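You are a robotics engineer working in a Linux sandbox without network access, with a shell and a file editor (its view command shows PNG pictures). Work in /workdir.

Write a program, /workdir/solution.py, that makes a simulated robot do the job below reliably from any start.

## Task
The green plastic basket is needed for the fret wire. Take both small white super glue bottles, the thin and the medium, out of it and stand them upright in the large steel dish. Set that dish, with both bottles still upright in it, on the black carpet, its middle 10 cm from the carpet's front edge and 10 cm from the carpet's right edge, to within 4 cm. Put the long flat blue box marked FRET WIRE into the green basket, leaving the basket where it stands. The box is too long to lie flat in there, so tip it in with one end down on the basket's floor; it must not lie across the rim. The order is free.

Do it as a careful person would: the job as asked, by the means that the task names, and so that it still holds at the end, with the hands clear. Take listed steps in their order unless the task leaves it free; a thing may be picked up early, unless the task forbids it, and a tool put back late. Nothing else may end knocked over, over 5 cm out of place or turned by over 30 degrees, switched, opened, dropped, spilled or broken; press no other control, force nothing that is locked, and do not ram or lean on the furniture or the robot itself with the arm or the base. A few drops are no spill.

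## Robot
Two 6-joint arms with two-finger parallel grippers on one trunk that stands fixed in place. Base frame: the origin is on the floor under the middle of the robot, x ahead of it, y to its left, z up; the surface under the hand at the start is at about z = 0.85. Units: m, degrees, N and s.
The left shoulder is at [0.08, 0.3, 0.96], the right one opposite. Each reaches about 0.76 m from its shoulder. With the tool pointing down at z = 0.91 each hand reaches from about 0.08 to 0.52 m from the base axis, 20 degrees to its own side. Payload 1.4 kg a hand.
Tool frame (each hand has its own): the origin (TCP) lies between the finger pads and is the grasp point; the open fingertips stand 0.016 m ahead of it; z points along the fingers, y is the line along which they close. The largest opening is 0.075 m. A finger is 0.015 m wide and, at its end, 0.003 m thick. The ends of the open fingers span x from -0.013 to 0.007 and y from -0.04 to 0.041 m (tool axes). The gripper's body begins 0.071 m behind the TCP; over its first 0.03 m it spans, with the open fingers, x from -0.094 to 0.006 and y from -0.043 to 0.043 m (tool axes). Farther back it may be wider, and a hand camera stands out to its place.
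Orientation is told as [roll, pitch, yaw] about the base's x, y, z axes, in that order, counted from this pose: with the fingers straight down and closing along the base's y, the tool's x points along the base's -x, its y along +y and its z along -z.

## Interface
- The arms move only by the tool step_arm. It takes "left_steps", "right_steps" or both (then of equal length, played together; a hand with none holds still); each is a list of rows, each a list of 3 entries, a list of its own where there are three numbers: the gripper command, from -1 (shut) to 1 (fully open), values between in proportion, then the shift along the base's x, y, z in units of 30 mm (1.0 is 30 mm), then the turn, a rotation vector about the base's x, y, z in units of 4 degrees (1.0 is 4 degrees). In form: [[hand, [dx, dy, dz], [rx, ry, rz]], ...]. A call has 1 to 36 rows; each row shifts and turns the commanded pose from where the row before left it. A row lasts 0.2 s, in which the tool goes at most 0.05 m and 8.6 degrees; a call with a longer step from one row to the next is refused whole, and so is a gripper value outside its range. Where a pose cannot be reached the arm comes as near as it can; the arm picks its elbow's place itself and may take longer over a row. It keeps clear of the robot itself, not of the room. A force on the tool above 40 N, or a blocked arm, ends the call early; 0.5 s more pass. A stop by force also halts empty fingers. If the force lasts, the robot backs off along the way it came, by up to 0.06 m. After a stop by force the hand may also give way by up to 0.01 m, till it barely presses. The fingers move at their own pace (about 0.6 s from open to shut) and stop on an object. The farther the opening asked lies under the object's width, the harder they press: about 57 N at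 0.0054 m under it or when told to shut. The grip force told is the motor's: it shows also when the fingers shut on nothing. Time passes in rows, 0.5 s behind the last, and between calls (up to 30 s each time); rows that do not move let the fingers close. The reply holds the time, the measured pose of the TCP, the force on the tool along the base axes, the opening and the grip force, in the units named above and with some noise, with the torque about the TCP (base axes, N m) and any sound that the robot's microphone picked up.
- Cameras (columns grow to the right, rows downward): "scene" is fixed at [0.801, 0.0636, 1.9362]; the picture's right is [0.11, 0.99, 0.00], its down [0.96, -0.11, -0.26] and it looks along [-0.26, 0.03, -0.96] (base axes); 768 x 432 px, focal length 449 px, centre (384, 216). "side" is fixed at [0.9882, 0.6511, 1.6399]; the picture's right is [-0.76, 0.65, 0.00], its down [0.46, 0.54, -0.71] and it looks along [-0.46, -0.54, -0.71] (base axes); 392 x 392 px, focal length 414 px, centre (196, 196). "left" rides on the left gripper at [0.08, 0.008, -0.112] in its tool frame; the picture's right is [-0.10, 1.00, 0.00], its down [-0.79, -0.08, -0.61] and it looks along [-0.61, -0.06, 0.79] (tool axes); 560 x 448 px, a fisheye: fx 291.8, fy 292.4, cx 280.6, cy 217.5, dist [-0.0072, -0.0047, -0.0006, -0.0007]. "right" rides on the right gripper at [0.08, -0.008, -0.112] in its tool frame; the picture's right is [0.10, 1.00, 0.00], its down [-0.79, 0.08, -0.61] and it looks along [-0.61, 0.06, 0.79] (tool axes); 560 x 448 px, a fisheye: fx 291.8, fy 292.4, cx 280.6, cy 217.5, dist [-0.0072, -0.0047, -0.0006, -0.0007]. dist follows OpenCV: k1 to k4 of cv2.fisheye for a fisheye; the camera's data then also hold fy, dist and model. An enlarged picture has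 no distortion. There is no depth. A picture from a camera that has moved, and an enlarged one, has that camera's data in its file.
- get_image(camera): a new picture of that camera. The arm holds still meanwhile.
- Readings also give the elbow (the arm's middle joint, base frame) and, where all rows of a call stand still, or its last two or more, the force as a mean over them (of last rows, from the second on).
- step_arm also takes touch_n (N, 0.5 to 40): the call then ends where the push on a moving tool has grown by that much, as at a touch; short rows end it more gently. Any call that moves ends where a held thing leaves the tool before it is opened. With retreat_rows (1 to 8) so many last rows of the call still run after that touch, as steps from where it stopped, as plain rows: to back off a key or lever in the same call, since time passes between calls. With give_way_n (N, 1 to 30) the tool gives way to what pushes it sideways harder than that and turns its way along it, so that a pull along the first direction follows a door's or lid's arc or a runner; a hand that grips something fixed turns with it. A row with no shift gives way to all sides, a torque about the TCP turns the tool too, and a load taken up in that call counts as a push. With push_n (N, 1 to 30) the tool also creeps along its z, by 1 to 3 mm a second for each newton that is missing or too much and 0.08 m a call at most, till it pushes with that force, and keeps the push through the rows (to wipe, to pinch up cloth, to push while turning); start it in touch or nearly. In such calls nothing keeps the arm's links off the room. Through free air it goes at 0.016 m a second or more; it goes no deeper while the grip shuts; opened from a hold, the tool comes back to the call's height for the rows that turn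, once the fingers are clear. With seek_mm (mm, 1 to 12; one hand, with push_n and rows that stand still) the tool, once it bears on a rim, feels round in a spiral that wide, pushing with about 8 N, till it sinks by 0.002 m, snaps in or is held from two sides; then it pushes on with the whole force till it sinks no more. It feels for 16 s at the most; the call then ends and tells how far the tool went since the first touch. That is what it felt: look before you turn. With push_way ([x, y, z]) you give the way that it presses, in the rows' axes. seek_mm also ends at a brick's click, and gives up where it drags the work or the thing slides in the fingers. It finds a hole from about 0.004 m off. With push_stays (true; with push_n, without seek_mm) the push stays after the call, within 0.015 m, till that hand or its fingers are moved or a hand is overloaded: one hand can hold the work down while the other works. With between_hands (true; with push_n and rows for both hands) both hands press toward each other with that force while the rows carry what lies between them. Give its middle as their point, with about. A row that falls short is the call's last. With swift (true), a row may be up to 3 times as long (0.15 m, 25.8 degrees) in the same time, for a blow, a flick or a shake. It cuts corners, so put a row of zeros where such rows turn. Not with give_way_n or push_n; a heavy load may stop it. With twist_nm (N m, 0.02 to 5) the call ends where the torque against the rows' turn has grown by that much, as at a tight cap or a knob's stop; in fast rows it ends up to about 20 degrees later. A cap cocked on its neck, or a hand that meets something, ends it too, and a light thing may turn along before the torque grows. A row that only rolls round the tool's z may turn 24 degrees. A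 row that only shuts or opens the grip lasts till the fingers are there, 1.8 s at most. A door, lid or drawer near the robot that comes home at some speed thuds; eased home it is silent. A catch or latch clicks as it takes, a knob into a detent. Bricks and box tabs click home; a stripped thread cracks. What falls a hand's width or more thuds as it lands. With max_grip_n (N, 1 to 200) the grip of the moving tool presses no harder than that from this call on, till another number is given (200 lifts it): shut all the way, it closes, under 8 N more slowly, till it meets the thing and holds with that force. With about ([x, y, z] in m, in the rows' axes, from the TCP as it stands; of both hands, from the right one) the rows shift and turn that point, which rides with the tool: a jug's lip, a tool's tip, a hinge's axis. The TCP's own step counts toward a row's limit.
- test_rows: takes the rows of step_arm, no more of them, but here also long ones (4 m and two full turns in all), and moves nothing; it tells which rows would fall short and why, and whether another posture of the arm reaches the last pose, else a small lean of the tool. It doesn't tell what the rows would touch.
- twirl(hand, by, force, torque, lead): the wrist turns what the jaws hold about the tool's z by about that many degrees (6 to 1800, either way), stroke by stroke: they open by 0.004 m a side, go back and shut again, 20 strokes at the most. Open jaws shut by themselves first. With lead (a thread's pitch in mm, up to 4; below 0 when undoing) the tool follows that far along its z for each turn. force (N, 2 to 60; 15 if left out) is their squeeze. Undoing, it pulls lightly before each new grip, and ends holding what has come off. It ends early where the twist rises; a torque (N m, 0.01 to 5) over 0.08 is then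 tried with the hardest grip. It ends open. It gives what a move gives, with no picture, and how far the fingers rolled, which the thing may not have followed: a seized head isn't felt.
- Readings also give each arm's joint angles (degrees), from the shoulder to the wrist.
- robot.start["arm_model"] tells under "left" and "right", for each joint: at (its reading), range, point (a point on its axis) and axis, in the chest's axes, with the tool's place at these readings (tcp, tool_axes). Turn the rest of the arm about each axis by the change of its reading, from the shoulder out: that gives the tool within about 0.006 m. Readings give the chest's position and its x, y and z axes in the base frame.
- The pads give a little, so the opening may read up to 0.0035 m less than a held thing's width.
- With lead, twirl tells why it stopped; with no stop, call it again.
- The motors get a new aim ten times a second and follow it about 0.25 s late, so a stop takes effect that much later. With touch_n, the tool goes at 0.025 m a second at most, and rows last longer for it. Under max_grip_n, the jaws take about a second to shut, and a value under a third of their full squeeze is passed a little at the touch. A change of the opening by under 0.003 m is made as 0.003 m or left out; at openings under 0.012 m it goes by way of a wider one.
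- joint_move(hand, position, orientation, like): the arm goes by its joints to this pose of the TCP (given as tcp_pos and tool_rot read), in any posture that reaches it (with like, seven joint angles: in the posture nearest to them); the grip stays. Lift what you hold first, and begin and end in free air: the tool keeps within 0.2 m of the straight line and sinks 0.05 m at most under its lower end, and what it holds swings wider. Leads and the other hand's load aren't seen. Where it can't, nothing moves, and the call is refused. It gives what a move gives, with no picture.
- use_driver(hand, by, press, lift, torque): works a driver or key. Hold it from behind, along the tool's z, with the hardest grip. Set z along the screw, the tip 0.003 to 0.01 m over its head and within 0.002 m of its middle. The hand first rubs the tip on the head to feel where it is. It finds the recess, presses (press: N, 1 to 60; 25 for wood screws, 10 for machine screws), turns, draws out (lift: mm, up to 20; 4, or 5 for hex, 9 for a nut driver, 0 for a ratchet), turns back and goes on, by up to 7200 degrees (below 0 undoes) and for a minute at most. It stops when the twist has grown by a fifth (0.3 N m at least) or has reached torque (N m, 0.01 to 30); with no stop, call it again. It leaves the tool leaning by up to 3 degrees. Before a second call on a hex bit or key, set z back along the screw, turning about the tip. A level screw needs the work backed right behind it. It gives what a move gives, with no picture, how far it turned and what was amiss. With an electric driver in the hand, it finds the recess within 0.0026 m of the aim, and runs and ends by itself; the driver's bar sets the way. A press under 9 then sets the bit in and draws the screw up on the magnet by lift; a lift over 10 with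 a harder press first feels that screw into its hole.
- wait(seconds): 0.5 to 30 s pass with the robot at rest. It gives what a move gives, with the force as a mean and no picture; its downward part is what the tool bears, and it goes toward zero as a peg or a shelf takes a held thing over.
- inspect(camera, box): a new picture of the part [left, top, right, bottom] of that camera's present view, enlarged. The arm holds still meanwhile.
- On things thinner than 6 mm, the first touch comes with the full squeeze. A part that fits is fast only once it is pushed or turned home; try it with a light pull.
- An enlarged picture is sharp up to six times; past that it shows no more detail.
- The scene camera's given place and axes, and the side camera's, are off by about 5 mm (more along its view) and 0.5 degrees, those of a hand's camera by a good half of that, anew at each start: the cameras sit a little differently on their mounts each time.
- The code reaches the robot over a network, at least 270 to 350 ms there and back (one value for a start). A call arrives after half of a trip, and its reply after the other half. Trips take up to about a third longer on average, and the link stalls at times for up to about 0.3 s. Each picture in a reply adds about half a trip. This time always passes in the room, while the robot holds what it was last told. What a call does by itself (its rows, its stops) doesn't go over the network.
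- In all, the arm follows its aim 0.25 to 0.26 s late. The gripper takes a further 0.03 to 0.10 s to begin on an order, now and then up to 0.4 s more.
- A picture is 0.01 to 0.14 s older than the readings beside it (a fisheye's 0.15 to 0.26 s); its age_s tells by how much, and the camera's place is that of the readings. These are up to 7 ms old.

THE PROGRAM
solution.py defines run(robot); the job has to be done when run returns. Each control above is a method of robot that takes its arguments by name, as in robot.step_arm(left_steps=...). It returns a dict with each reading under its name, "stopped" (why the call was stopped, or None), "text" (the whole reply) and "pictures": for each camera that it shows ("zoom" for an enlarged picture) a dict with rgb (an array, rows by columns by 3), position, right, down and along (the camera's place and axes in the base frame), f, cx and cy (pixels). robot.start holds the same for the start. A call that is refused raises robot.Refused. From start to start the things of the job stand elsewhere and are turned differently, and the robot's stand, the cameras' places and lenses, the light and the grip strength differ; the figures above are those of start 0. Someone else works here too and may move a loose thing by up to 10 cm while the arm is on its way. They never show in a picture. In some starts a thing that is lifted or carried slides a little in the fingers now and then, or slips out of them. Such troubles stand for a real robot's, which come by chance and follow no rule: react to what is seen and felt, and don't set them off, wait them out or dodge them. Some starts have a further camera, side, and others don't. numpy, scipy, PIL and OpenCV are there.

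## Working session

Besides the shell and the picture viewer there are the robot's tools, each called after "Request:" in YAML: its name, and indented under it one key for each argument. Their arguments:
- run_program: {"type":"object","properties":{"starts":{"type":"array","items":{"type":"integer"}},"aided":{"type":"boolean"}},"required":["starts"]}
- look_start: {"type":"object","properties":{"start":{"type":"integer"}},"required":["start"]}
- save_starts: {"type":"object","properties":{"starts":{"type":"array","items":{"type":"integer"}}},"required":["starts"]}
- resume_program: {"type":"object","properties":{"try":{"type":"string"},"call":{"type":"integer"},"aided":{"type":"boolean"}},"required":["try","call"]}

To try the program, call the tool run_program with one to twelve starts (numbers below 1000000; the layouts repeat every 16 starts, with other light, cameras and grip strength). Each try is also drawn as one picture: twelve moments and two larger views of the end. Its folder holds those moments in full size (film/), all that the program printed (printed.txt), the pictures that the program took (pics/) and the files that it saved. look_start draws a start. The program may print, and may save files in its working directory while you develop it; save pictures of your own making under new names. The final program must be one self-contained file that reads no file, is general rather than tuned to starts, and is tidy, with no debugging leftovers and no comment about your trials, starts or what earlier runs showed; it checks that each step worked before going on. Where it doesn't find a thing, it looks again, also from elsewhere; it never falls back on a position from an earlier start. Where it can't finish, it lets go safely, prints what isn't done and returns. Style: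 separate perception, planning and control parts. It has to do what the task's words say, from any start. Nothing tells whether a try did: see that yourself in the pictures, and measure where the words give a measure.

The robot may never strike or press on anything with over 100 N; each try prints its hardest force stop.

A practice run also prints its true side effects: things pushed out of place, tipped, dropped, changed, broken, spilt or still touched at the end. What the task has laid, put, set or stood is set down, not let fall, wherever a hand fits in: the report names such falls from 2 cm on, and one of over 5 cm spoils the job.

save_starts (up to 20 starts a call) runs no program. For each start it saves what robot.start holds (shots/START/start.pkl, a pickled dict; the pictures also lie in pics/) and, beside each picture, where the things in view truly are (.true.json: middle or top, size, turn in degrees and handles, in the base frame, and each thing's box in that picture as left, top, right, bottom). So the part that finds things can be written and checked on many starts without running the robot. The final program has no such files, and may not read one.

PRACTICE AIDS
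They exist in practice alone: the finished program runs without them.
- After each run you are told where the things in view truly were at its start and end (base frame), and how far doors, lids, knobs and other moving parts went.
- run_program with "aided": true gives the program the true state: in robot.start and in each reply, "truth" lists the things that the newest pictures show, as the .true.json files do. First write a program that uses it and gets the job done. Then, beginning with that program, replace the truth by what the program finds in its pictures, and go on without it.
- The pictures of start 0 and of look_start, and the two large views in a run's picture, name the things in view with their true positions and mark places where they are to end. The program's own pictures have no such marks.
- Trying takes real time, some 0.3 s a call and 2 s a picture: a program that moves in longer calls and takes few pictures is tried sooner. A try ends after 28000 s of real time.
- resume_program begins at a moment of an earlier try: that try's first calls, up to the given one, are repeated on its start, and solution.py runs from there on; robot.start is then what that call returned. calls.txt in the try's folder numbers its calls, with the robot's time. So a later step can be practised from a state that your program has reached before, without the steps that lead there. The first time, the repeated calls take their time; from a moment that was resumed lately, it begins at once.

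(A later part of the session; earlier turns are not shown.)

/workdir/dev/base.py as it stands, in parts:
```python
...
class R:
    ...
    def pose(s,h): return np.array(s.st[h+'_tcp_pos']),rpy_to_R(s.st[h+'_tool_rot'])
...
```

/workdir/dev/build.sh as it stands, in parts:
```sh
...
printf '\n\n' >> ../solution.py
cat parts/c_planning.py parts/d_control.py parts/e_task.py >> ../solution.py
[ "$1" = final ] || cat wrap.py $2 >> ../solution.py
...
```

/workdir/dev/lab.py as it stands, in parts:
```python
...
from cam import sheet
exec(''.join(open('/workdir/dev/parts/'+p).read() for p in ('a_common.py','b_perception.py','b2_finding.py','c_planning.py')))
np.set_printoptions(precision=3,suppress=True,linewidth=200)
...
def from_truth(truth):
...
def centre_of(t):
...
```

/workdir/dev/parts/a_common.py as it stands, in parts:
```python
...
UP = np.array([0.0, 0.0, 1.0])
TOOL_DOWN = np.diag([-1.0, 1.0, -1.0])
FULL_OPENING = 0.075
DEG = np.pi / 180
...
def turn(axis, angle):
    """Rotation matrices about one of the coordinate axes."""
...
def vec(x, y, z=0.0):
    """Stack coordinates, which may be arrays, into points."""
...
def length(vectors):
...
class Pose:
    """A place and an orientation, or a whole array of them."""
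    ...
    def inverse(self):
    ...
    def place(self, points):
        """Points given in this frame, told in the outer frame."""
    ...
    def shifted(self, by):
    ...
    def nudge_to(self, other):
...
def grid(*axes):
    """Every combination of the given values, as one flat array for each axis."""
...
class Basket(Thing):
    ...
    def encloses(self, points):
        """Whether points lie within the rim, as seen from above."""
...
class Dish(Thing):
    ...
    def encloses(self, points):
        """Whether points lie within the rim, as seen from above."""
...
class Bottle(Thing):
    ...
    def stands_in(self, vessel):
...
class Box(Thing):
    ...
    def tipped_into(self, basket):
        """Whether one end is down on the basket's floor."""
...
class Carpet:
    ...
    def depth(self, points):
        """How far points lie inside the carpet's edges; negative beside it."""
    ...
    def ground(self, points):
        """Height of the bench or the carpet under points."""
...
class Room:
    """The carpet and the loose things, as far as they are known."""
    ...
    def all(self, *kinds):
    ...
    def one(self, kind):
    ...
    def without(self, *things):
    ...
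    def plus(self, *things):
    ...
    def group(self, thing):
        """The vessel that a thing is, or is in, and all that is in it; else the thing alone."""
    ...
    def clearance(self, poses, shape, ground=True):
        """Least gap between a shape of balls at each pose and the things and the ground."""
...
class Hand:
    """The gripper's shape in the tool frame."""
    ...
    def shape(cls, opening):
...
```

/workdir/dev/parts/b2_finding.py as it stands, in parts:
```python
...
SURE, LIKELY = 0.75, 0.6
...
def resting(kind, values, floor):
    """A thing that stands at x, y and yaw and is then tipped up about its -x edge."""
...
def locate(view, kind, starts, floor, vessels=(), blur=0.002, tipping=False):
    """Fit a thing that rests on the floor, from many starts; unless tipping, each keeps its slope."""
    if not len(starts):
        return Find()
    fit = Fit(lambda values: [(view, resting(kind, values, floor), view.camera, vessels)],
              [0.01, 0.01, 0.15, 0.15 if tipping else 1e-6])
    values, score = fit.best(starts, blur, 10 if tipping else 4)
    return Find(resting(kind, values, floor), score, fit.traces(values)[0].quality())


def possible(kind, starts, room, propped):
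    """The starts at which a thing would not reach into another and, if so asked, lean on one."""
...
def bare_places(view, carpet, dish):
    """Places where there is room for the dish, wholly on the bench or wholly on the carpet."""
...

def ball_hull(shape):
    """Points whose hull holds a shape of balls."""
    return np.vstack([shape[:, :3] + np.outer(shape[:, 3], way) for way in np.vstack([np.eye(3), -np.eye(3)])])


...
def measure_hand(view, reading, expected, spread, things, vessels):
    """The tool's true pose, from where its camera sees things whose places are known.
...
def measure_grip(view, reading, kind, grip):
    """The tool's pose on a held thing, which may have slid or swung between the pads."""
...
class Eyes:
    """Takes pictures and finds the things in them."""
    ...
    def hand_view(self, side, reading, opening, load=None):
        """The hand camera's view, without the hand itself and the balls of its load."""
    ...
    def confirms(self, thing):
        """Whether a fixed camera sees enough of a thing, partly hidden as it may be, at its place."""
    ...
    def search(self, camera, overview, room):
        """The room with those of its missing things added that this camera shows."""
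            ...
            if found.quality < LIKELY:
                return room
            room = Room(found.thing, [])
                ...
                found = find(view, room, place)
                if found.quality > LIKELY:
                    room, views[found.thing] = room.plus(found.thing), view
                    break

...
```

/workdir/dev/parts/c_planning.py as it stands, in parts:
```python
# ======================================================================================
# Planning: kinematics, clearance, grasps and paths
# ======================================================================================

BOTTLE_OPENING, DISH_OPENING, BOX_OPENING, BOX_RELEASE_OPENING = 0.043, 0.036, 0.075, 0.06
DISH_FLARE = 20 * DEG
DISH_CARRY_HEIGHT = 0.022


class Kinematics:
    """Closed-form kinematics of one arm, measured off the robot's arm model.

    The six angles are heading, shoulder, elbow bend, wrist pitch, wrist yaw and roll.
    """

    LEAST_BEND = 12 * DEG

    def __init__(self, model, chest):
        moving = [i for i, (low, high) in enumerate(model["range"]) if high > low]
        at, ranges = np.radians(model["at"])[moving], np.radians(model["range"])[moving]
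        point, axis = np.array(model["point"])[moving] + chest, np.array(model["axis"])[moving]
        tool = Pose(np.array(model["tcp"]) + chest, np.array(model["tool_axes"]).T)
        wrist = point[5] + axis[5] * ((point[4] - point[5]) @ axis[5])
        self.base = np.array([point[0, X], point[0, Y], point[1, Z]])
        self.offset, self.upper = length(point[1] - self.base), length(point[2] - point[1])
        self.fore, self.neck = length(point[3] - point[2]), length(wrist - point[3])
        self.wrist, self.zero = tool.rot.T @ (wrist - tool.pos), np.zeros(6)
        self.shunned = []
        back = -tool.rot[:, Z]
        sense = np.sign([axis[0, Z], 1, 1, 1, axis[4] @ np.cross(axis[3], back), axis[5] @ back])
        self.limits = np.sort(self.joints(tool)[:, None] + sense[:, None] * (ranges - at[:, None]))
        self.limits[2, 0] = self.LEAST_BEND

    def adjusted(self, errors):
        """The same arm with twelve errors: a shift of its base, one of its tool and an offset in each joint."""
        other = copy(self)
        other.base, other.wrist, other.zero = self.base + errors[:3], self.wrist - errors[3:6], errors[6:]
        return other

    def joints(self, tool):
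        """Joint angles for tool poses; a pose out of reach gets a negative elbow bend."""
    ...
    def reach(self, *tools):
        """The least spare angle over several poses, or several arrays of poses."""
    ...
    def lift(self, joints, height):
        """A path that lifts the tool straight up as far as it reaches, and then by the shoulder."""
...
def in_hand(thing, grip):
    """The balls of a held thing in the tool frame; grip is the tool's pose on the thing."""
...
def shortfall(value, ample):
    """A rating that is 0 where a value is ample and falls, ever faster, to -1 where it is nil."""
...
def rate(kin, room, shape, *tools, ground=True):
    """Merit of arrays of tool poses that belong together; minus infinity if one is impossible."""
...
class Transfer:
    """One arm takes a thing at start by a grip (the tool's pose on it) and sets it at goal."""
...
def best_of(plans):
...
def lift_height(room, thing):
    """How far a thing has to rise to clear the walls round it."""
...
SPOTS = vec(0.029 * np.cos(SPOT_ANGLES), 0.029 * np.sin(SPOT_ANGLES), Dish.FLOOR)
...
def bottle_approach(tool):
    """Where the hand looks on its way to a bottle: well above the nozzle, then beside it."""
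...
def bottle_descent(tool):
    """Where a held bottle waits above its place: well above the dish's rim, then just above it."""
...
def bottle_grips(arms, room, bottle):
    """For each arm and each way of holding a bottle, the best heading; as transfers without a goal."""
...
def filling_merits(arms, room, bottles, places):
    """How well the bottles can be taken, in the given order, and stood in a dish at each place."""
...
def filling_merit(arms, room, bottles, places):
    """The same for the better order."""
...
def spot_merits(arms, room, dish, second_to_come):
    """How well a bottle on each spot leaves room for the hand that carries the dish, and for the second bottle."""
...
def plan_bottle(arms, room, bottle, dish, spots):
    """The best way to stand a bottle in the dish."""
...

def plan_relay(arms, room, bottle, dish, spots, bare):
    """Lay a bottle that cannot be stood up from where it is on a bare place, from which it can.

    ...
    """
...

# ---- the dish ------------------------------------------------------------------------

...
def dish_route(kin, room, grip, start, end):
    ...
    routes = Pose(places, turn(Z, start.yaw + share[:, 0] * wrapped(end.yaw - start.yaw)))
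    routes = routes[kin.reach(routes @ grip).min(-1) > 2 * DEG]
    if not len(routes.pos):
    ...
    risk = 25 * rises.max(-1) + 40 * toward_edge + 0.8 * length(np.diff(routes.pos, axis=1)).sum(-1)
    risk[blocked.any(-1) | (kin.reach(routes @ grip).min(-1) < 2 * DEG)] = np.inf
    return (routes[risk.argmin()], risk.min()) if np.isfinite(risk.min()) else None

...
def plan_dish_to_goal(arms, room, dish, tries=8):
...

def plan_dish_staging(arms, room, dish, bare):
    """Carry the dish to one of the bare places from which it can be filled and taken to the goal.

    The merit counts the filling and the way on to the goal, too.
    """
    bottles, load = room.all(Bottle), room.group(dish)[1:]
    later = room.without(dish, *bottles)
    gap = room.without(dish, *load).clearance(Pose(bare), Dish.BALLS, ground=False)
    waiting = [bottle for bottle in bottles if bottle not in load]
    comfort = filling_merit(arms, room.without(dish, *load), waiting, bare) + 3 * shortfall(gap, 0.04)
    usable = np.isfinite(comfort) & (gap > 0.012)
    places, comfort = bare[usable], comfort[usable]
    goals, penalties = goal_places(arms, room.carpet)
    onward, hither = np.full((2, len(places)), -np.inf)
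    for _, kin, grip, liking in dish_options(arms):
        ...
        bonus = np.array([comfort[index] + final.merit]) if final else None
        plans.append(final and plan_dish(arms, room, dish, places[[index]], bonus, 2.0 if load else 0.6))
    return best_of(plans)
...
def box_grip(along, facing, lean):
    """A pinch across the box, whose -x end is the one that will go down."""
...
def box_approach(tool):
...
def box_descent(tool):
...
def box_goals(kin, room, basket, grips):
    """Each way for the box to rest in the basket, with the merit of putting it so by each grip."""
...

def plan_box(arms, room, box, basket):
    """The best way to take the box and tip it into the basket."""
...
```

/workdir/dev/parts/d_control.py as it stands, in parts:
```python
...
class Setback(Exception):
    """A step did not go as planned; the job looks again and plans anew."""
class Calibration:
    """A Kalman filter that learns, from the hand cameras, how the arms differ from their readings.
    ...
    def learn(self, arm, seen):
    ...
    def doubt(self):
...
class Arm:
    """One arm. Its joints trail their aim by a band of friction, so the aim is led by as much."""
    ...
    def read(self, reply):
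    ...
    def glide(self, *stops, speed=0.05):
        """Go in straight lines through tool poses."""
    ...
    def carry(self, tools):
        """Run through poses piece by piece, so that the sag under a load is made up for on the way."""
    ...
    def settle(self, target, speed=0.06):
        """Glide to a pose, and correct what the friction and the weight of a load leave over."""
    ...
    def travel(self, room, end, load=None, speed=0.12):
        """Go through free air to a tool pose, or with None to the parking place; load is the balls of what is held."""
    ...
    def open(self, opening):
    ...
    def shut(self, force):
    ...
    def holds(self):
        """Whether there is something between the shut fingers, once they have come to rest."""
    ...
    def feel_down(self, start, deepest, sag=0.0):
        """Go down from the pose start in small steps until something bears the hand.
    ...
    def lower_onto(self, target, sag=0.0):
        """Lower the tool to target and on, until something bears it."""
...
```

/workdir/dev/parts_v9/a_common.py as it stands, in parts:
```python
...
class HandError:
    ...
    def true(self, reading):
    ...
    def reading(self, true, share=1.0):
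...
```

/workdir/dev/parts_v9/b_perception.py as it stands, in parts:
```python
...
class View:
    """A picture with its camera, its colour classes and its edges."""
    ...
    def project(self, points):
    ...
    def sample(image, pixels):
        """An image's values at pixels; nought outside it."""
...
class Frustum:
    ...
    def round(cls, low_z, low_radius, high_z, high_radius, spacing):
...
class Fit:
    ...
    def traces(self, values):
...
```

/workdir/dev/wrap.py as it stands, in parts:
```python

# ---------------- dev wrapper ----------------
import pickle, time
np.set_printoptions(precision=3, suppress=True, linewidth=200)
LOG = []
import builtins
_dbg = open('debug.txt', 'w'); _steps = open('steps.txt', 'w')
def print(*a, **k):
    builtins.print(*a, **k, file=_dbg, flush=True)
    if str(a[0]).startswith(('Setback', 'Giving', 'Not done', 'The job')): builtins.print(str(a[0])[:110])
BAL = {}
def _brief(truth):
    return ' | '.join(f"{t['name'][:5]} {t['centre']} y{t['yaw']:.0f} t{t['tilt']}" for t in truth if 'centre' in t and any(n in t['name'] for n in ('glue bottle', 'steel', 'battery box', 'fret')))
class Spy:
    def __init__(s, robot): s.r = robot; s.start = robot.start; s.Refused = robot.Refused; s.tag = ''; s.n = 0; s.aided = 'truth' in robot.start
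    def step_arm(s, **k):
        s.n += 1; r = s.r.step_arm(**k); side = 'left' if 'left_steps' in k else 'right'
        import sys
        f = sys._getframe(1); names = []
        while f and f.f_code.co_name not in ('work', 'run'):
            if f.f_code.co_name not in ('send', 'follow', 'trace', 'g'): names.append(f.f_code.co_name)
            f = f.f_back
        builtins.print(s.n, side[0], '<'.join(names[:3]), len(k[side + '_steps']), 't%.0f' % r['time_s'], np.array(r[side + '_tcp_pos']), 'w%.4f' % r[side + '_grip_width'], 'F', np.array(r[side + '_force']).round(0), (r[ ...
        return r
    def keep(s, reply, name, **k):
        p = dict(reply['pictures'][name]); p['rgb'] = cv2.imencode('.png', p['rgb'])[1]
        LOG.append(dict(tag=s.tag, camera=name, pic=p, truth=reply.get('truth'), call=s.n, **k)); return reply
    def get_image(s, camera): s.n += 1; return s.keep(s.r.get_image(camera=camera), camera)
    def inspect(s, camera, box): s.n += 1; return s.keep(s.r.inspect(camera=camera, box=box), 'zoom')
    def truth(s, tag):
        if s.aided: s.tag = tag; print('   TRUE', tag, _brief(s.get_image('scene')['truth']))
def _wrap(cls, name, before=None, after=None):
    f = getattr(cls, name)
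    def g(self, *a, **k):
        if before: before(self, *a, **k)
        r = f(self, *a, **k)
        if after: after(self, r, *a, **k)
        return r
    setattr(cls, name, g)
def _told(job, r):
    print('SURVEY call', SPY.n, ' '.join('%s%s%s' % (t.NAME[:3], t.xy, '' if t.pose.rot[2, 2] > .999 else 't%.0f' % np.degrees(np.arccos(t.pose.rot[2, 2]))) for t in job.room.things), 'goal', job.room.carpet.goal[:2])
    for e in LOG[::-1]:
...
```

View /workdir/pics/v.png

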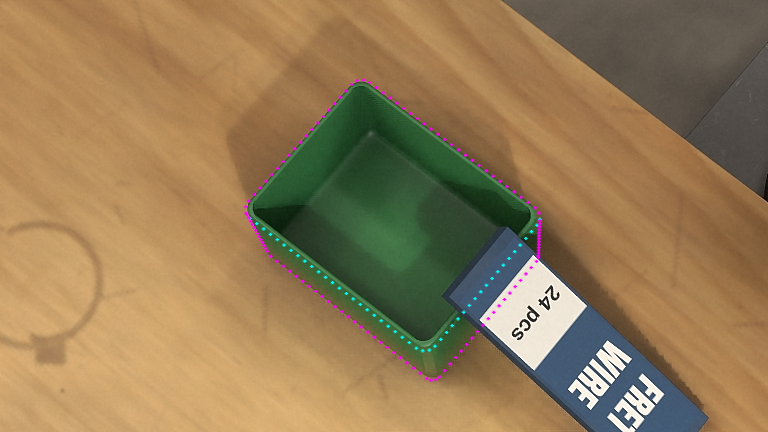

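```bash
cd /workdir && cat > dev/ed.py <<'E'
P='/workdir/dev/parts/'
def edit(p,*pairs):
    s=open(P+p).read()
    for a,b in pairs:
        assert s.count(a)==1,(p,a[:60],s.count(a))
        s=s.replace(a,b)
    open(P+p,'w').write(s)
def between(p,a,b,new):
    s=open(P+p).read(); i=s.index(a); j=s.index(b,i) if b else len(s); open(P+p,'w').write(s[:i]+new+s[j:])
E
python3 - <<'E'
exec(open('/workdir/dev/ed.py').read())
edit('b2_finding.py',
("fit.traces(values)[0].quality())\n\n\ndef possible","fit.traces(values)[0].quality(0.001 + 0.008 * kind.LENGTH))\n\n\ndef possible"),
('''                if found.quality > LIKELY:
                    room, views[found.thing] = room.plus(found.thing), view
''','''                if found.quality > (0.5 if kind is Basket else LIKELY):
                    near = [thing for thing in room.all(Box, Bottle) if length(thing.xy - found.thing.xy) < 0.18]
                    room, views[found.thing] = room.without(*near).plus(found.thing), view
'''))
between('c_planning.py','def plan_relay','# ---- the dish','''def open_places(room, bare):
    """The bare places at which something of the dish's size would stay clear of the things."""
    return bare[room.clearance(Pose(bare), Dish.BALLS, ground=False) > 0.012]


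def relay_goals(kin, room, plan, places):
    """Poses for laying a held bottle down, nozzle toward the arm, or standing it up, and their merits."""
    index, heading = grid(np.arange(len(places)), np.arange(0, 360, 30) * DEG)
    standing = Pose(places[index], turn(Z, heading))
    index, swerve = grid(np.arange(len(places)), np.arange(-60, 61, 20) * DEG)
    inward, pointing = kin.base - places[index], plan.grip.rot[:, Z]
    bed = Pose(places[index] + Bottle.LENGTH / 2 * UP, turn(Z, np.arctan2(inward[:, Y], inward[:, X]) + swerve))
    lying = bed @ Pose([-0.045, 0, 0], turn(Y, np.pi / 2) @ turn(Z, -np.arctan2(pointing[Y], pointing[X])))
    again = bed @ Pose([0, 0, 0.005], turn(Y, 35 * DEG) @ TOOL_DOWN)
    regrip = rate(kin, room, Hand.shape(BOTTLE_OPENING), again, *bottle_approach(again), ground=False)
    for goals, later in ((standing, 0.0), (lying, regrip - 0.5 * abs(swerve) - 1)):
        tools = goals @ plan.grip
        rating = rate(kin, room, Hand.shape(plan.opening), tools, *bottle_descent(tools), *bottle_approach(tools))
        yield goals, rating + later - 4 * length(goals.pos - plan.start.pos)


def plan_bottle_relay(arms, room, bottle, dish, spots, bare):
    """Put a bottle on a bare place from which it can be stood in the dish; the merit counts that, too."""
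    others = room.without(bottle)
    places = open_places(others, bare)
    plans = []
    for plan in bottle_grips(arms, room, bottle)[:10] if len(places) else ():
        for goals, rating in relay_goals(arms[plan.side], others, plan, places):
            plans.append(replace(plan, goal=goals[rating.argmax()], merit=plan.merit + rating.max()))
    best, later = None, room.without(*room.all(Bottle))
    for plan in sorted(plans, key=lambda plan: -plan.merit)[:6]:
        if np.isfinite(plan.merit) and (best is None or plan.merit > best.merit + 4):
            relayed = Bottle(plan.goal)
            onward = plan_bottle(arms, later.plus(relayed), relayed, dish, np.zeros(len(SPOTS)))
            best = best_of([best, onward and replace(plan, merit=plan.merit + onward.merit + spots.max())])
    return best


def hindrance(arms, room, bottle, other):
    """How much harder another bottle makes it to take this one."""
    crowded, alone = ([plan.merit for plan in bottle_grips(arms, scene, bottle)] + [-40] for scene in (room, room.without(other)))
    return max(alone) - max(crowded)


''')
between('c_planning.py','def plan_dish_staging','    goals, penalties = goal_places','''def plan_dish_staging(arms, room, dish, bare):
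    """Carry the dish to one of the bare places from which it can be filled and taken to the goal.

    The merit counts the filling and the way on to the goal, too.
    """
    bottles, load = room.all(Bottle), room.group(dish)[1:]
    around, later = room.without(dish, *load), room.without(dish, *bottles)
    places = open_places(around, bare[length(bare - dish.pose.pos) > 0.05])
    comfort = (filling_merit(arms, around, [bottle for bottle in around.all(Bottle) if bottle.upright], places)
               + 3 * shortfall(around.clearance(Pose(places), Dish.BALLS, ground=False), 0.04))
    if not all(bottle.upright for bottle in bottles):
        comfort -= 30 * np.maximum(np.min([length(places - kin.base) for kin in arms.values()], 0) - 0.48, 0)
    places, comfort = places[np.isfinite(comfort)], comfort[np.isfinite(comfort)]
''')
edit('c_planning.py',("2.0 if load else 0.6","2.0 if load else 1.2"),
("    routes = routes[kin.reach(routes @ grip).min(-1) > 2 * DEG]","    routes = routes[kin.reach(routes @ grip).min(-1) > 2 * DEG]"),
('''    risk[blocked.any(-1) | (kin.reach(routes @ grip).min(-1) < 2 * DEG)] = np.inf
''','''    spare = kin.reach(routes @ grip).min(-1)
    risk = np.where(blocked.any(-1) | (spare < 2 * DEG), np.inf, risk - 1.5 * shortfall(spare, 10 * DEG))
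'''))
between('c_planning.py','def plan_box',None,'''def box_grips(arms, room, box):
    """For each arm, each end of the box and each opening, a transfer with an array of grips and their merits."""
    along, facing, lean = grid(np.arange(-0.015, 0.061, 0.015), [0, np.pi], np.arange(-40, 51, 5) * DEG)
    grips = box_grip(along, facing, lean)
    liking = -1.2 * abs(lean - 5 * DEG) - 8 * abs(along - 0.015) - 60 * np.maximum(abs(along - 0.015) - 0.015, 0)
    for flip, opening in zip(*grid([0, np.pi], [BOX_OPENING, BOX_RELEASE_OPENING])):
        start = box.pose @ Pose(rot=turn(Z, flip))
        tools = start @ grips
        for side, kin in arms.items():
            rating = rate(kin, room.without(box), Hand.shape(opening), tools, *box_approach(tools),
                          tools.shifted(lift_height(room, box) * UP), ground=False)
            yield Transfer(side, grips, opening, start, None, rating + liking - 100 * (BOX_OPENING - opening))


def plan_box(arms, room, box, basket):
    """The best way to take the box and tip it into the basket."""
    plans = []
    for options in box_grips(arms, room, box):
        for goal, rating in box_goals(arms[options.side], room.without(box), basket, options.grip):
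            total = options.merit + rating
            plans.append(replace(options, grip=options.grip[total.argmax()], goal=goal, merit=total.max()))
    return best_of(plans)


def plan_box_relay(arms, room, box, basket, bare):
    """Lay the box on a bare place from which it can be tipped into the basket; the merit counts that, too."""
    others = room.without(box)
    places = open_places(others, bare)
    index, heading = grid(np.arange(len(places)), np.arange(0, 360, 30) * DEG)
    goals = Pose(places[index], turn(Z, heading))
    plans = []
    for options in box_grips(arms, room, box) if len(places) else ():
        grip = options.grip[options.merit.argmax()]
        tools = goals @ grip
        rating = options.merit.max() - 6 * length(goals.pos - basket.pose.pos) + rate(
            arms[options.side], others, Hand.shape(BOX_OPENING), tools, *box_approach(tools), box_descent(tools), ground=False)
        plans += [replace(options, grip=grip, goal=goals[best], merit=rating[best]) for best in np.argsort(-rating)[:40:8]]
    best = None
    for plan in sorted(plans, key=lambda plan: -plan.merit)[:20]:
        if np.isfinite(plan.merit) and (best is None or plan.merit > best.merit):
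            relayed = Box(plan.goal)
            onward = plan_box(arms, others.plus(relayed), relayed, basket)
            best = best_of([best, onward and replace(plan, merit=plan.merit + onward.merit)])
    return best


''')
open(P+'e_task.py','w').write('''# ======================================================================================
# The job: look, choose the next step, carry it out, and look again
# ======================================================================================

GOAL_TOLERANCE = 0.032
MOST_STEPS = 22
MOST_STAGINGS = 4


@dataclass
class Handling:
    """How a kind of thing is taken and let go."""

    approach: Callable
    force: float
    widths: tuple
    release: tuple
    sag: float = 0.0

    def fits(self, width):
        return self.widths[0] < width < self.widths[1]


HANDLING = {
    Bottle: Handling(bottle_approach, 15, (0.022, 0.032), (0.037, BOTTLE_OPENING)),
    Dish: Handling(dish_approach, 40, (0.0015, 0.012), (0.015, DISH_OPENING), sag=0.014),
    Box: Handling(box_approach, 25, (0.044, 0.055), (BOX_RELEASE_OPENING,)),
}


def undone(room):
    """The parts of the job that a room shows are still to be done."""
    basket, dish, box = room.one(Basket), room.one(Dish), room.one(Box)
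    checks = {
        "both bottles upright in the dish": dish and sum(bottle.stands_in(dish) for bottle in room.all(Bottle)) == 2,
        "the dish at its place on the carpet": dish and length(dish.xy - room.carpet.goal[:2]) < GOAL_TOLERANCE,
        "the box tipped into the basket": box and basket and box.tipped_into(basket),
    }
    return [name for name, done in checks.items() if not done]


class Chooser:
    """Chooses the thing to move next, and the plan for it."""

    def __init__(self, arms, room, bare, stagings):
        self.arms, self.room, self.bare, self.stagings = arms, room, bare, stagings
        self.basket, self.dish, self.box = (room.one(kind) for kind in (Basket, Dish, Box))
        self.waiting = [bottle for bottle in room.all(Bottle) if not (self.dish and bottle.stands_in(self.dish))]

    def next_step(self):
        return self.dish and self.dish_step() or self.box and self.basket and self.box_step()

    def dish_step(self):
        """The next step toward a filled dish at its goal."""
        room, arms, dish = self.room, self.arms, self.dish
        if not self.waiting and length(dish.xy - room.carpet.goal[:2]) < GOAL_TOLERANCE:
            return None
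        final = plan_dish_to_goal(arms, room.without(*self.waiting), dish)
        if not self.waiting:
            return (dish, final) if final else self.staging_step()
        if len(room.group(dish)) == 1 and not self.stagings:
            merit = final.merit + filling_merit(arms, room, self.waiting, dish.pose.pos[None])[0] if final else -np.inf
            staging = merit < -2.5 and self.staging_step(merit)
            if staging:
                return staging
        fallen = [bottle for bottle in self.waiting if bottle in room.group(dish)]
        return (self.rescue_step(fallen) if fallen else self.filling_step()) or self.staging_step()

    def staging_step(self, to_beat=-np.inf):
        """A move of the dish to a place that suits the rest of the job better."""
        plan = self.stagings < MOST_STAGINGS and plan_dish_staging(self.arms, self.room, self.dish, self.bare)
        return (self.dish, plan) if plan and plan.merit - 0.3 > to_beat else None

    def bottle_step(self, bottle, directly=True):
        """Into the dish if that goes well, else by way of a bare place."""
        spots = spot_merits(self.arms, self.room, self.dish, len(self.waiting) > 1)
        plan = plan_bottle(self.arms, self.room, bottle, self.dish, spots) if directly else None
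        if plan is None or plan.merit < spots.max() - 6:
            plan = best_of([plan, plan_bottle_relay(self.arms, self.room, bottle, self.dish, spots, self.bare)])
        return plan and (bottle, plan)

    def filling_step(self):
        def ease(order):
            return order[0].upright, filling_merits(self.arms, self.room, order, self.dish.pose.pos[None])[0]

        steps = (self.bottle_step(bottle) for bottle in max(permutations(self.waiting), key=ease))
        return next(filter(None, steps), None)

    def rescue_step(self, fallen):
        """Take up a bottle that has fallen over in the dish, or first the one that stands in its way."""
        for bottle in self.room.all(Bottle):
            if bottle not in self.waiting and hindrance(self.arms, self.room, fallen[0], bottle) > 4:
                step = self.bottle_step(bottle, directly=False)
                if step:
                    return step
        steps = [self.bottle_step(bottle, directly=len(fallen) == 1) for bottle in fallen]
        return max(filter(None, steps), key=lambda step: step[1].merit, default=None)

    def box_step(self):
        room, box, basket = self.room, self.box, self.basket
        if box.tipped_into(basket) or any(bottle in room.group(basket) for bottle in self.waiting):
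            return None
        plan = plan_box(self.arms, room, box, basket)
        if plan is None or plan.merit < -6:
            plan = best_of([plan, plan_box_relay(self.arms, room, box, basket, self.bare)])
        return plan and (box, plan)


class Job:
    def __init__(self, robot):
        self.eyes, self.calibration = Eyes(robot), Calibration()
        self.arms = {side: Arm(robot, side, self.calibration) for side in ("left", "right")}
        self.room = Room(None, [])
        self.bare = np.zeros((0, 3))
        self.stagings = 0

    # ---- looking ---------------------------------------------------------------------

    def park(self):
        for arm in self.arms.values():
            for _ in range(3):
                with suppress(Setback):
                    if not arm.parked:
                        arm.travel(self.room, None, speed=0.16)
                    break
                arm.lift(0.05)

    def viewpoints(self):
        """The cameras in the order in which they are tried; a hand's is first held over the bench."""
        yield from (camera for camera in ("scene", "side", "scene") if camera in self.eyes.balances)
        for side, arm in self.arms.items():
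            arm.travel(self.room, Pose([0.34, arm.kin.base[Y] / 2, 1.08], turn(Y, -10 * DEG) @ TOOL_DOWN))
            yield side
            self.park()

    def survey(self):
        """With the arms out of the way, find everything anew."""
        self.park()
        room = Room(self.room.carpet, [])
        for camera in self.viewpoints():
            overview = self.eyes.overview(camera)
            room = self.eyes.search(camera, overview, room)
            if camera == "scene" and room.one(Dish):
                self.bare = bare_places(overview, room.carpet, room.one(Dish))
            if room.complete:
                break
        self.room = room

    def sees(self, arm, target, load=None):
        """Whether the hand's camera sees target at its place; if so, the hand's errors are learnt from that."""
        view = self.eyes.hand_view(arm.side, arm.reading, arm.width, load)
        spread = self.calibration.spread(arm)
        seen, quality = measure_hand(view, arm.reading, arm.tool, np.clip(1.4 * spread, *SEARCH_SPREADS),
                                     self.room.group(target), self.room.vessels)
        if quality < 0.5 or length(seen.pos - arm.tool.pos) > 0.014 + 2.6 * spread[:3].max():
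            return False
        self.calibration.learn(arm, seen)
        return True

    def align(self, arm, target, load=None):
        if not self.sees(arm, target, load):
            raise Setback(f"the {target.NAME} is not where it was seen")

    # ---- taking, carrying and setting down -------------------------------------------

    def take(self, arm, thing, plan):
        """Go to a thing, looking twice on the way, and grip it."""
        handling, tool = HANDLING[type(thing)], plan.start @ plan.grip
        far, near = handling.approach(tool)
        arm.open(plan.opening)
        arm.travel(self.room, far)
        for _ in range(2):
            self.align(arm, thing)
            arm.settle(near)
        if isinstance(thing, Box) and thing.flat:
            arm.lower_onto(tool)
        else:
            arm.settle(tool, 0.04)
        arm.shut(handling.force)
        if not handling.fits(arm.width):
            arm.open(plan.opening)
            arm.glide(near, far)
            raise Setback(f"the fingers missed the {thing.NAME}")

    def carry_bottle(self, arm, plan):
        load, dish = in_hand(Bottle, plan.grip), self.room.one(Dish)
        high, low = bottle_descent(plan.goal @ plan.grip)
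        arm.travel(self.room, high, load, speed=0.1)
        if dish.encloses(plan.goal.pos):
            self.align(arm, dish, load)
        arm.glide(high, low)
        return plan.grip

    def carry_dish(self, arm, plan):
        tools = plan.route @ plan.grip
        arm.settle(tools[0], 0.025)
        arm.carry(tools)
        return plan.grip

    def carry_box(self, arm, plan):
        basket = self.room.one(Basket)
        arm.travel(self.room, box_descent(plan.goal @ plan.grip), in_hand(Box, plan.grip), speed=0.1)
        grip, quality = measure_grip(self.eyes.hand_view(arm.side, arm.reading, arm.width), arm.reading, Box, plan.grip)
        if quality < LIKELY or arm.kin.reach(plan.goal @ grip, box_descent(plan.goal @ grip)) < -3 * DEG:
            raise Setback("the box has slid in the fingers")
        if basket.encloses(plan.goal.pos) and not self.sees(arm, basket, in_hand(Box, grip)):
            if not self.eyes.confirms(basket):
                raise Setback("the basket is not where it was seen")
        arm.settle(box_descent(plan.goal @ grip))
        return grip

    def let_go(self, arm, handling):
        for opening in handling.release:
            arm.open(opening)
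        arm.glide(*handling.approach(arm.tool)[::-1])

    def put_back(self, arm, kind, plan, height):
        """Set a thing, which may now hang lower in the fingers, down where it was taken."""
        above = (plan.start @ plan.grip).shifted(height * UP)
        if kind is Dish:
            tools = plan.route @ plan.grip
            arm.carry(tools[length(tools.pos - arm.tool.pos).argmin()::-1])
        elif length((arm.tool.pos - above.pos)[:2]) > 0.015:
            above = above.shifted(0.05 * UP)
            arm.travel(self.room, above, in_hand(kind, plan.grip.shifted(0.05 * UP)), speed=0.06)
        else:
            above = above.shifted(vec(0, 0, arm.tool.pos[Z] - above.pos[Z]))
        arm.feel_down(above, height + 0.08, HANDLING[kind].sag)
        self.let_go(arm, HANDLING[kind])

    def move(self, thing, plan):
        """Carry out a transfer; if that fails with the thing in hand, put it back."""
        arm, kind, handling = self.arms[plan.side], type(thing), HANDLING[type(thing)]
        riding = self.room.group(thing) if kind is Dish else [thing]
        height = DISH_CARRY_HEIGHT if kind is Dish else lift_height(self.room, thing)
        if kind is Box and self.room.one(Basket).encloses(plan.goal.pos):
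            self.preview(arm, plan)
        self.take(arm, thing, plan)
        self.room, moved = self.room.without(*riding), Pose()
        try:
            if kind is not Dish:
                arm.lift(height)
            grip = {Bottle: self.carry_bottle, Dish: self.carry_dish, Box: self.carry_box}[kind](arm, plan)
            if not handling.fits(arm.width):
                raise Setback(f"the {thing.NAME} has slid in the fingers")
            arm.lower_onto(plan.goal @ grip, handling.sag)
            self.let_go(arm, handling)
            moved = plan.goal @ plan.start.inverse()
        except Setback:
            if arm.holds():
                self.put_back(arm, kind, plan, height)
            else:
                moved = Pose(vec(*((arm.tool @ plan.grip.inverse()).pos - plan.start.pos)[:2]))
            raise
        finally:
            self.room = self.room.plus(*(type(rider)(moved @ rider.pose) for rider in riding))

    def preview(self, arm, plan):
        """Look at the basket from where the box will be held over it, as the box will hide most of it."""
        arm.open(plan.opening)
        arm.travel(self.room, box_descent(plan.goal @ plan.grip))
        self.align(arm, self.room.one(Basket))

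    def withdraw(self):
        """After a setback, lower whatever is still held until it is borne, and lift the hand clear."""
        for arm in self.arms.values():
            if arm.holds():
                with suppress(Setback):
                    arm.feel_down(arm.tool, 0.2, HANDLING[Dish].sag)
                with suppress(Setback):
                    arm.open(min(arm.width + 0.012, FULL_OPENING))
            if not arm.parked:
                with suppress(Setback):
                    arm.lift(0.08, 0.05)

    # ---- the round of work -----------------------------------------------------------

    def attempt(self, thing, plan):
        """Make a move; after a setback, trust the calibration less and prefer another grip."""
        arm = self.arms[plan.side]
        try:
            self.move(thing, plan)
            self.stagings += isinstance(thing, Dish) and length(plan.goal.pos - self.room.carpet.goal) > GOAL_TOLERANCE
        except Setback as setback:
            print(f"Setback: {setback}.")
            arm.nominal.shunned.append(arm.kin.joints(plan.start @ plan.grip))
            self.withdraw()
            self.calibration.doubt()

    def choose(self):
        arms = {side: arm.kin for side, arm in self.arms.items()}
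        return Chooser(arms, self.room, self.bare, self.stagings).next_step()

    def work(self):
        for arm in self.arms.values():
            arm.lift(0.12, 0.11)
        self.survey()
        for _ in range(MOST_STEPS):
            step = self.choose()
            if not step:
                break
            self.attempt(*step)
            self.survey()


def run(robot):
    job = Job(robot)
    try:
        job.work()
    except (Setback, robot.Refused) as setback:
        print(f"Giving up: {setback}.")
        with suppress(robot.Refused):
            job.withdraw()
    left = undone(job.room)
    print("Not done: " + "; ".join(left) + "." if left else "The job is done.")
''')
edit('b2_finding.py',("def ball_hull(shape):","SEARCH_SPREADS = np.array([[0.007, 0.007, 0.005, 0.04, 0.04, 0.04], [0.018, 0.018, 0.01, 0.06, 0.06, 0.06]])\n\n\ndef ball_hull(shape):"))
open('/workdir/dev/wrap.py','w').write('''

# ---------------- dev wrapper ----------------
import pickle, time, sys, builtins
np.set_printoptions(precision=3, suppress=True, linewidth=200)
LOG = []
_dbg = open('debug.txt', 'w'); _steps = open('steps.txt', 'w')
def print(*a, **k):
    builtins.print(*a, **k, file=_dbg, flush=True)
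    if str(a[0]).startswith(('Setback', 'Giving', 'Not done', 'The job')): builtins.print(str(a[0])[:90])
BAL = {}
def _brief(truth):
    return ' | '.join(f"{t['name'][:4]} {t['centre']} y{t['yaw']:.0f} t{t['tilt']}" for t in truth or [] if 'centre' in t and any(n in t['name'] for n in ('glue bottle', 'steel', 'battery box', 'fret'))).replace(', ', ' ')
class Spy:
    def __init__(s, robot): s.r = robot; s.start = robot.start; s.Refused = robot.Refused; s.tag = ''; s.n = 0; s.last = None
    def step_arm(s, **k):
        s.n += 1; r = s.r.step_arm(**k); side = 'left' if 'left_steps' in k else 'right'; s.last = r.get('truth')
        f = sys._getframe(1); names = []
        while f and f.f_code.co_name not in ('work', 'run'):
            if f.f_code.co_name not in ('send', 'follow', 'trace', 'g', 'glide'): names.append(f.f_code.co_name)
            f = f.f_back
        builtins.print(s.n, side[0], '<'.join(names[:3]), len(k[side + '_steps']), 't%.0f' % r['time_s'], np.array(r[side + '_tcp_pos']), 'w%.4f' % r[side + '_grip_width'], 'F', np.array(r[side + '_force']).round(0), (r['stopped'] or '')[:70], '#', _brief(s.last), file=_steps, flush=True)
        if r['stopped']: print('   STOP call', s.n, '<'.join(names[:3]), r['stopped'][:75], 'w', r[side + '_grip_width'])
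        return r
    def keep(s, reply, name, **k):
        p = dict(reply['pictures'][name]); p['rgb'] = cv2.imencode('.png', p['rgb'])[1]
        LOG.append(dict(tag=s.tag, camera=name, pic=p, truth=reply.get('truth'), call=s.n, **k)); return reply
    def get_image(s, camera): s.n += 1; return s.keep(s.r.get_image(camera=camera), camera)
    def inspect(s, camera, box): s.n += 1; return s.keep(s.r.inspect(camera=camera, box=box), 'zoom')
    def truth(s, tag):
        if s.last: print('   TRUE', tag, _brief(s.last))
def _wrap(cls, name, before=None, after=None):
    f = getattr(cls, name) if cls else globals()[name]
    def g(*a, **k):
        if before: before(*a, **k)
        r = f(*a, **k)
        if after: after(r, *a, **k)
        return r
    setattr(cls, name, g) if cls else globals().__setitem__(name, g)
def _told(r, job):
    print('SURVEY call', SPY.n, ' '.join('%s%s%s' % (t.NAME[:3], t.xy, '' if t.pose.rot[2, 2] > .999 else 't%.0f' % np.degrees(np.arccos(t.pose.rot[2, 2]))) for t in job.room.things), 'goal', job.room.carpet.goal[:2])
    LOG.append(dict(tag='room', camera='', bare=job.bare, errors=job.calibration.values, things=[(type(t).__name__, np.array(t.pose.pos), np.array(t.pose.rot)) for t in job.room.things + [job.room.carpet]]))
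    for e in LOG[::-1]:
        if e['camera'] == 'scene':
            if e['truth']: print('   TRUE', _brief(e['truth']))
            break
def _plan(step, job):
    if not step: return
    thing, plan = step; a = plan.start @ plan.grip; b = plan.goal @ plan.grip; k = job.arms[plan.side].kin
    print('PLAN', thing.NAME, plan.side, 'merit %.2f' % plan.merit, 'open', plan.opening, 'tilt %.0f' % np.degrees(np.arccos(-a.rot[2, 2])), np.degrees(k.joints(a)).round(), '->', plan.goal.pos, 't%.0f' % np.degrees(np.arccos(min(1, plan.goal.rot[2, 2]))), np.degrees(k.joints(b)).round(), '' if plan.route is None else 'top %.3f' % plan.route.pos[:, 2].max(), 'cpu %.0f' % time.process_time())
_seen = {}
def _measured(r, view, reading, expected, spread, things, vessels): _seen.update(r=r, d=expected.nudge_to(r[0]), spread=spread)
def _aligned(r, job, arm, target, *a, **k):
    e = arm.reading.nudge_to(_seen['r'][0])
    print('   align', target.NAME, 'ok' if r else 'NO', (e[:3] * 1000).round(), np.degrees(e[3:]).round(1), 'change %.1f' % (1000 * length(_seen['d'][:3])), 'q %.2f' % _seen['r'][1], 'left %.1f' % (1000 * length(arm.tool.pos - _seen['r'][0].pos)))
    LOG[-1].update(tag='align ' + target.NAME, reading=(np.array(arm.reading.pos), np.array(arm.reading.rot)), width=arm.width, side=arm.side, ok=r,
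                   error=(e[:3], e[3:]), things=[(type(t).__name__, np.array(t.pose.pos), np.array(t.pose.rot)) for t in job.room.things])
def _gripped(r, view, reading, kind, grip):
    d = grip.inverse().nudge_to(r[0].inverse()); print('   grip', (d[:3] * 1000).round(1), np.degrees(d[4]).round(1), 'q %.2f' % r[1])
_wrap(Job, 'survey', lambda j: setattr(SPY, 'tag', 'survey'), _told)
_wrap(Job, 'work', lambda j: BAL.update(j.eyes.balances))
_wrap(Job, 'choose', None, _plan)
_wrap(Job, 'sees', None, _aligned)
_wrap(None, 'measure_hand', None, _measured)
_wrap(None, 'measure_grip', None, _gripped)
_wrap(Eyes, 'confirms', None, lambda r, *a: print('   confirms', r))
_wrap(Arm, 'shut', None, lambda r, a, f: (print('   width', a.width), SPY.truth('shut')))
_wrap(Arm, 'feel_down', lambda a, *x, **k: a.opening == 0 and SPY.truth('above'), lambda r, a, s, *x, **k: (print('   borne at %.4f' % (a.tool.pos[2] - s.pos[2] + .014)), a.opening == 0 and SPY.truth('down')))
_wrap(Job, 'withdraw', lambda j: SPY.truth('setback'))
_wrap(Job, 'put_back', lambda j, a, *x: print('   PUT BACK', repr(sys.exc_info()[1])[:80], a.width))
_run = run
def run(robot):
    global SPY
    SPY = Spy(robot)
    try: _run(SPY)
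    finally:
        LOG.append(dict(tag='end', camera='', balances=BAL))
        pickle.dump(LOG, open('log.pkl', 'wb'))
''')
E
sed -i 's/cam=HandError(\*e\[.error.\]).true(reading)@/cam=reading.nudged(np.concatenate(e["error"]))@/' dev/lab.py; cat dev/summ.py
cat > dev/mc.py <<'E'
# offline: run the chooser with ideal execution.  usage: mc.py MODE seeds...
exec(open('/workdir/dev/lab.py').read()); exec(open('/workdir/dev/parts/e_task.py').read())
def setup(n):
    st=pickle.load(open(f'/workdir/shots/{n}/start.pkl','rb')); T=from_truth(json.load(open(f'/workdir/shots/{n}/pics/000_scene.true.json'))['things'])
    K={s:Kinematics(st['arm_model'][s],np.array(st['chest position'])) for s in ('left','right')}
    room=Room(T['carpet'],[T['basket'],T['dish'],T['box'],*T['bottles']]); c=room.carpet; k=c.pose.pos
    p=vec(*grid(np.arange(0.3,0.72,0.024),np.arange(-0.45,0.45,0.024))); p[:,2]=c.ground(p)
    return K,room,p[(abs(c.depth(p))>0.072)&(p[:,0]>k[0]-0.26+0.088)&(p[:,1]>k[1]-0.52+0.088)&(p[:,0]<k[0]+0.11)&(p[:,1]>k[1]-0.4-(p[:,0]<k[0]-.02))]
def fall(room,kind,centre,reach,rng,inside=None):
    for _ in range(50):
        n=3000; tip=np.where(rng.random(n)<.4,90,rng.uniform(30,88,n)) if kind is Bottle else np.where(rng.random(n)<.1,0,rng.uniform(12,50,n))
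        S=np.column_stack([centre[0]+rng.uniform(-reach,reach,n),centre[1]+rng.uniform(-reach,reach,n),rng.uniform(0,6.28,n),tip*DEG]); free=(tip==90)|(tip==0)
        S=np.vstack([possible(kind,S[free],room,False),possible(kind,S[~free],room,True)]); rng.shuffle(S)
        for s in S:
            t=resting(kind,s,room.floor); com=centre_of(t)
            if room.clearance(t.pose.shifted(.002*UP),kind.BALLS,ground=False)>-.001 and (inside is None or (inside.encloses(t.pose.pos) and inside.encloses(com))) and (kind is Box or s[3]>50*DEG or isinstance(inside,Basket)): return t
def play(K,room,bare,stagings=0,most=9):
    out=[]
    for _ in range(most):
        if not undone(room): return True,out
        t0=time.time(); s=Chooser(K,room,bare,stagings).next_step()
        if not s: break
        th,plan=s; mv=plan.goal@plan.start.inverse(); moved=room.group(th) if isinstance(th,Dish) else [th]
        fin=length(plan.goal.pos-room.carpet.goal)<.032 if th.NAME=='dish' else room.one(Dish if th.NAME=='bottle' else Basket).encloses(plan.goal.pos)
        stagings+=th.NAME=='dish' and not fin
        out.append('%s%s%s %.1f'%(th.NAME[:3],plan.side[0].upper(),'' if fin else '>(%.2f %.2f%s)'%(*plan.goal.pos[:2],' lie' if plan.goal.rot[2,2]<.5 else ''),plan.merit)+(' top%.0f'%(plan.route.pos[:,2].max()*1000-850) if th.NAME=='dish' else '')+(' %.0fs'%(time.time()-t0) if time.time()-t0>20 else ''))
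        room=room.without(*moved).plus(*[type(t)(plan.goal if t is th else mv@t.pose) for t in moved])
    return not undone(room),out
if __name__=='__main__':
  mode=sys.argv[1]
  for seed in map(int,sys.argv[2:]):
    K,room,bare=setup(seed%16); rng=np.random.default_rng(seed); bas,dish,box=(room.one(k) for k in (Basket,Dish,Box)); B=room.all(Bottle); st=0
    if mode in('dish2','dish1'):
        ok=open_places(room.without(dish),bare); ok=ok[length(ok-room.carpet.goal)<.3]
        dish2=Dish(Pose(room.carpet.goal-[.015,0,0] if seed%2 else ok[rng.integers(len(ok))])); room=room.without(dish,*B).plus(dish2); st=1
        room=room.plus(fall(room,Bottle,dish2.xy,.07,rng,dish2) if mode=='dish2' else Bottle(Pose(dish2.pose.pos+SPOTS[rng.integers(18)])))
        room=room.plus(fall(room,Bottle,dish2.xy,.07,rng,dish2))
    if mode=='basket':
        room=room.without(B[seed%2]); room=room.plus(fall(room,Bottle,bas.xy,.07,rng,bas))
    if mode=='table':
        room=room.without(B[seed%2]); room=room.plus(fall(room,Bottle,(bas.xy+dish.xy)/2,.1,rng))
    if mode=='box':
        d=Dish(Pose(room.carpet.goal)); room=room.without(dish,box,*B).plus(d,*[Bottle(Pose(d.pose.pos+SPOTS[i])) for i in (0,9)]); room=room.plus(fall(room,Box,bas.xy,.16,rng))
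    ok,out=play(K,room,bare,st); print(mode,seed,'OK' if ok else 'STUCK',' | '.join(out),flush=True)
E
sh dev/build.sh; (python3 dev/mc.py plain 0 1 2 3 4 5 6 7 > /tmp/a.txt 2>&1 &  python3 dev/mc.py plain 8 9 10 11 12 13 14 15 > /tmp/b.txt 2>&1; wait); cat /tmp/a.txt /tmp/b.txt
```

```text
import sys,glob,re
for d in sorted(glob.glob('/workdir/runs/'+sys.argv[1]),key=lambda s:(s.split('/')[-1][:3],int(s.split('start')[-1]))):
    try: L=open(d+'/debug.txt').read().splitlines()
    except FileNotFoundError: print(d,'no debug'); continue
    out=[]
    for l in L:
        if l.startswith('PLAN'): p=l.split(); out.append('\n  %s %s m%s'%(p[1],p[2][0].upper(),p[4])+(' top'+l.split('top ')[1][:5] if 'top' in l else ''))
        elif 'align' in l: out.append('a%s/%s'%(l.split('change ')[1].split()[0].split('.')[0],l.split('[')[-1].split()[0].strip(']')[1:4]))
        elif 'borne' in l: out.append('b%.0f'%(1000*float(l.split()[2])))
        elif 'TRUE down' in l:
            t=[(x.split()[-1],x.split('[')[1].split(']')[0].split(', ')[2]) for x in l.split('|')]; out.append('down('+','.join(a[1:] for a,b in t)+')')
        elif 'grip' in l: out.append('g'+l.split(']')[1].replace(' q ','/').strip())
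        elif l.startswith(('Setback','Giving','Not','The job')) or 'confirms' in l: out.append('<'+l.strip()[:70]+'>')
    print(d.split('/')[-1],' '.join(out))
2057 ../solution.py
plain 0 OK disR>(0.47 -0.07) -4.7 top22 28s | botL -1.6 | botL -0.7 | disL -2.2 top35 | boxL -0.6
plain 1 OK disR>(0.47 -0.23) -7.1 top22 27s | botR -1.6 | botR -0.3 | disL -4.8 top88 | boxL -0.7
plain 2 OK botR -1.8 31s | botR -0.5 | disL -4.8 top88 | boxL -0.6
plain 3 OK disR>(0.42 -0.09) -2.3 top22 23s | botL -0.7 | botL -1.1 | disL -1.1 top28 | boxL -0.7
plain 4 OK disR>(0.42 -0.09) -2.3 top22 23s | botL -0.7 | botL -1.2 | disL -1.1 top28 | boxL -0.5
plain 5 OK botL -0.9 | botL -0.2 | disL -0.9 top28 | boxL -0.6
plain 6 OK disR>(0.42 -0.09) -2.2 top22 36s | botL -0.7 | botL -1.1 | disL -1.0 top28 | boxL -0.3
plain 7 OK botR -0.6 | botR -0.1 | disR -1.3 top28 | boxL -0.4
plain 8 OK disL>(0.47 -0.04) -4.6 top22 42s | botL -1.7 | botL -0.5 | disL -2.2 top35 | boxL -0.7
plain 9 OK botR -0.8 | botR -0.2 | disL -1.3 top28 | boxL -0.3
plain 10 OK disR>(0.42 0.13) -4.0 top37 31s | botR -0.8 | botR -0.6 | disL -1.1 top35 | boxL -1.0
plain 11 OK botR -1.1 | botR -0.3 | disL -1.1 top28 | boxL -0.6
plain 12 OK disR>(0.47 -0.23) -7.1 top22 21s | botR -1.6 | botR -0.4 | disL -4.9 top88 | boxL -0.8
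plain 13 OK disL>(0.54 0.41) -9.3 top107 | botL -1.6 | botL -0.3 | disL -3.0 top28 | boxL -0.7
plain 14 OK disR>(0.52 0.08) -7.0 top62 28s | botR -2.8 | botR -0.4 | disL -1.3 top28 | boxL -0.9
plain 15 OK disR>(0.47 -0.23) -7.1 top22 21s | botR -1.6 | botR -0.3 | disL -4.8 top88 | boxL -0.7
```

```bash
cd /workdir && cat > dev/t11.py <<'E'
__name__='x'; exec(open('/workdir/dev/mc.py').read())
ims=[]
for n in range(16):
    K,room,bare=setup(n); print(n,' '.join('%s%s'%(t.NAME[:3],t.xy) for t in room.things[:3]),'boxyaw %.0f'%np.degrees(room.one(Box).pose.yaw),'corner',room.carpet.pose.pos[:2])
    if n in (1,2,12,13,14,15):
        st=pickle.load(open(f'/workdir/shots/{n}/start.pkl','rb')); v=View(st['pictures']['scene'])
        G=vec(*np.meshgrid(np.arange(.95,.2,-.0025),np.arange(.6,-.65,-.0025),indexing='ij'),.85); im=v.sample(v.picture['rgb'].astype(np.float32),v.project(G)).astype(np.uint8).copy()
        px=lambda p:(int((.6-p[1])/.0025),int((.95-p[0])/.0025))
        cv2.circle(im,px(room.carpet.goal),30,(0,255,0),1)
        for k in K.values(): cv2.circle(im,px(k.base),int(.68/.0025),(255,0,0),1)
        cv2.putText(im,str(n),(5,290),0,.7,(255,255,0),2); ims.append(im)
cv2.imwrite('/workdir/pics/v.png',np.vstack([np.hstack(ims[:3]),np.hstack(ims[3:])])[...,::-1])
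E
python3 dev/t11.py
```

```text
0 bas[0.502 0.11 ] dis[ 0.523 -0.156] box[0.486 0.401] boxyaw -174 corner [0.63 0.08]
1 bas[ 0.502 -0.038] dis[ 0.565 -0.23 ] box[0.467 0.331] boxyaw -149 corner [0.63 0.08]
2 bas[ 0.502 -0.011] dis[ 0.521 -0.212] box[0.428 0.27 ] boxyaw -114 corner [0.63 0.03]
3 bas[0.452 0.097] dis[ 0.492 -0.186] box[0.472 0.317] boxyaw -75 corner [0.58 0.03]
4 bas[0.452 0.087] dis[ 0.488 -0.188] box[0.459 0.398] boxyaw -101 corner [0.58 0.13]
5 bas[0.452 0.156] dis[ 0.468 -0.002] box[0.35 0.52] boxyaw -82 corner [0.58 0.13]
6 bas[0.452 0.09 ] dis[ 0.489 -0.209] box[0.386 0.456] boxyaw 74 corner [0.58 0.08]
7 bas[ 0.452 -0.019] dis[ 0.511 -0.243] box[0.388 0.135] boxyaw -4 corner [ 0.58 -0.12]
8 bas[0.502 0.13 ] dis[ 0.55  -0.054] box[0.439 0.499] boxyaw 17 corner [0.63 0.08]
9 bas[0.452 0.038] dis[ 0.477 -0.186] box[0.401 0.411] boxyaw -28 corner [0.58 0.08]
10 bas[ 0.452 -0.094] dis[ 0.492 -0.374] box[0.536 0.145] boxyaw 96 corner [0.58 0.08]
11 bas[0.452 0.071] dis[ 0.513 -0.152] box[0.489 0.271] boxyaw -72 corner [0.58 0.08]
12 bas[ 0.502 -0.051] dis[ 0.532 -0.298] box[0.475 0.324] boxyaw -99 corner [0.63 0.08]
13 bas[0.502 0.034] dis[ 0.526 -0.225] box[0.553 0.217] boxyaw -50 corner [ 0.63 -0.07]
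14 bas[ 0.502 -0.107] dis[ 0.536 -0.38 ] box[0.453 0.235] boxyaw -142 corner [0.63 0.08]
15 bas[ 0.502 -0.037] dis[ 0.57 -0.24] box[0.448 0.27 ] boxyaw -32 corner [0.63 0.08]
```

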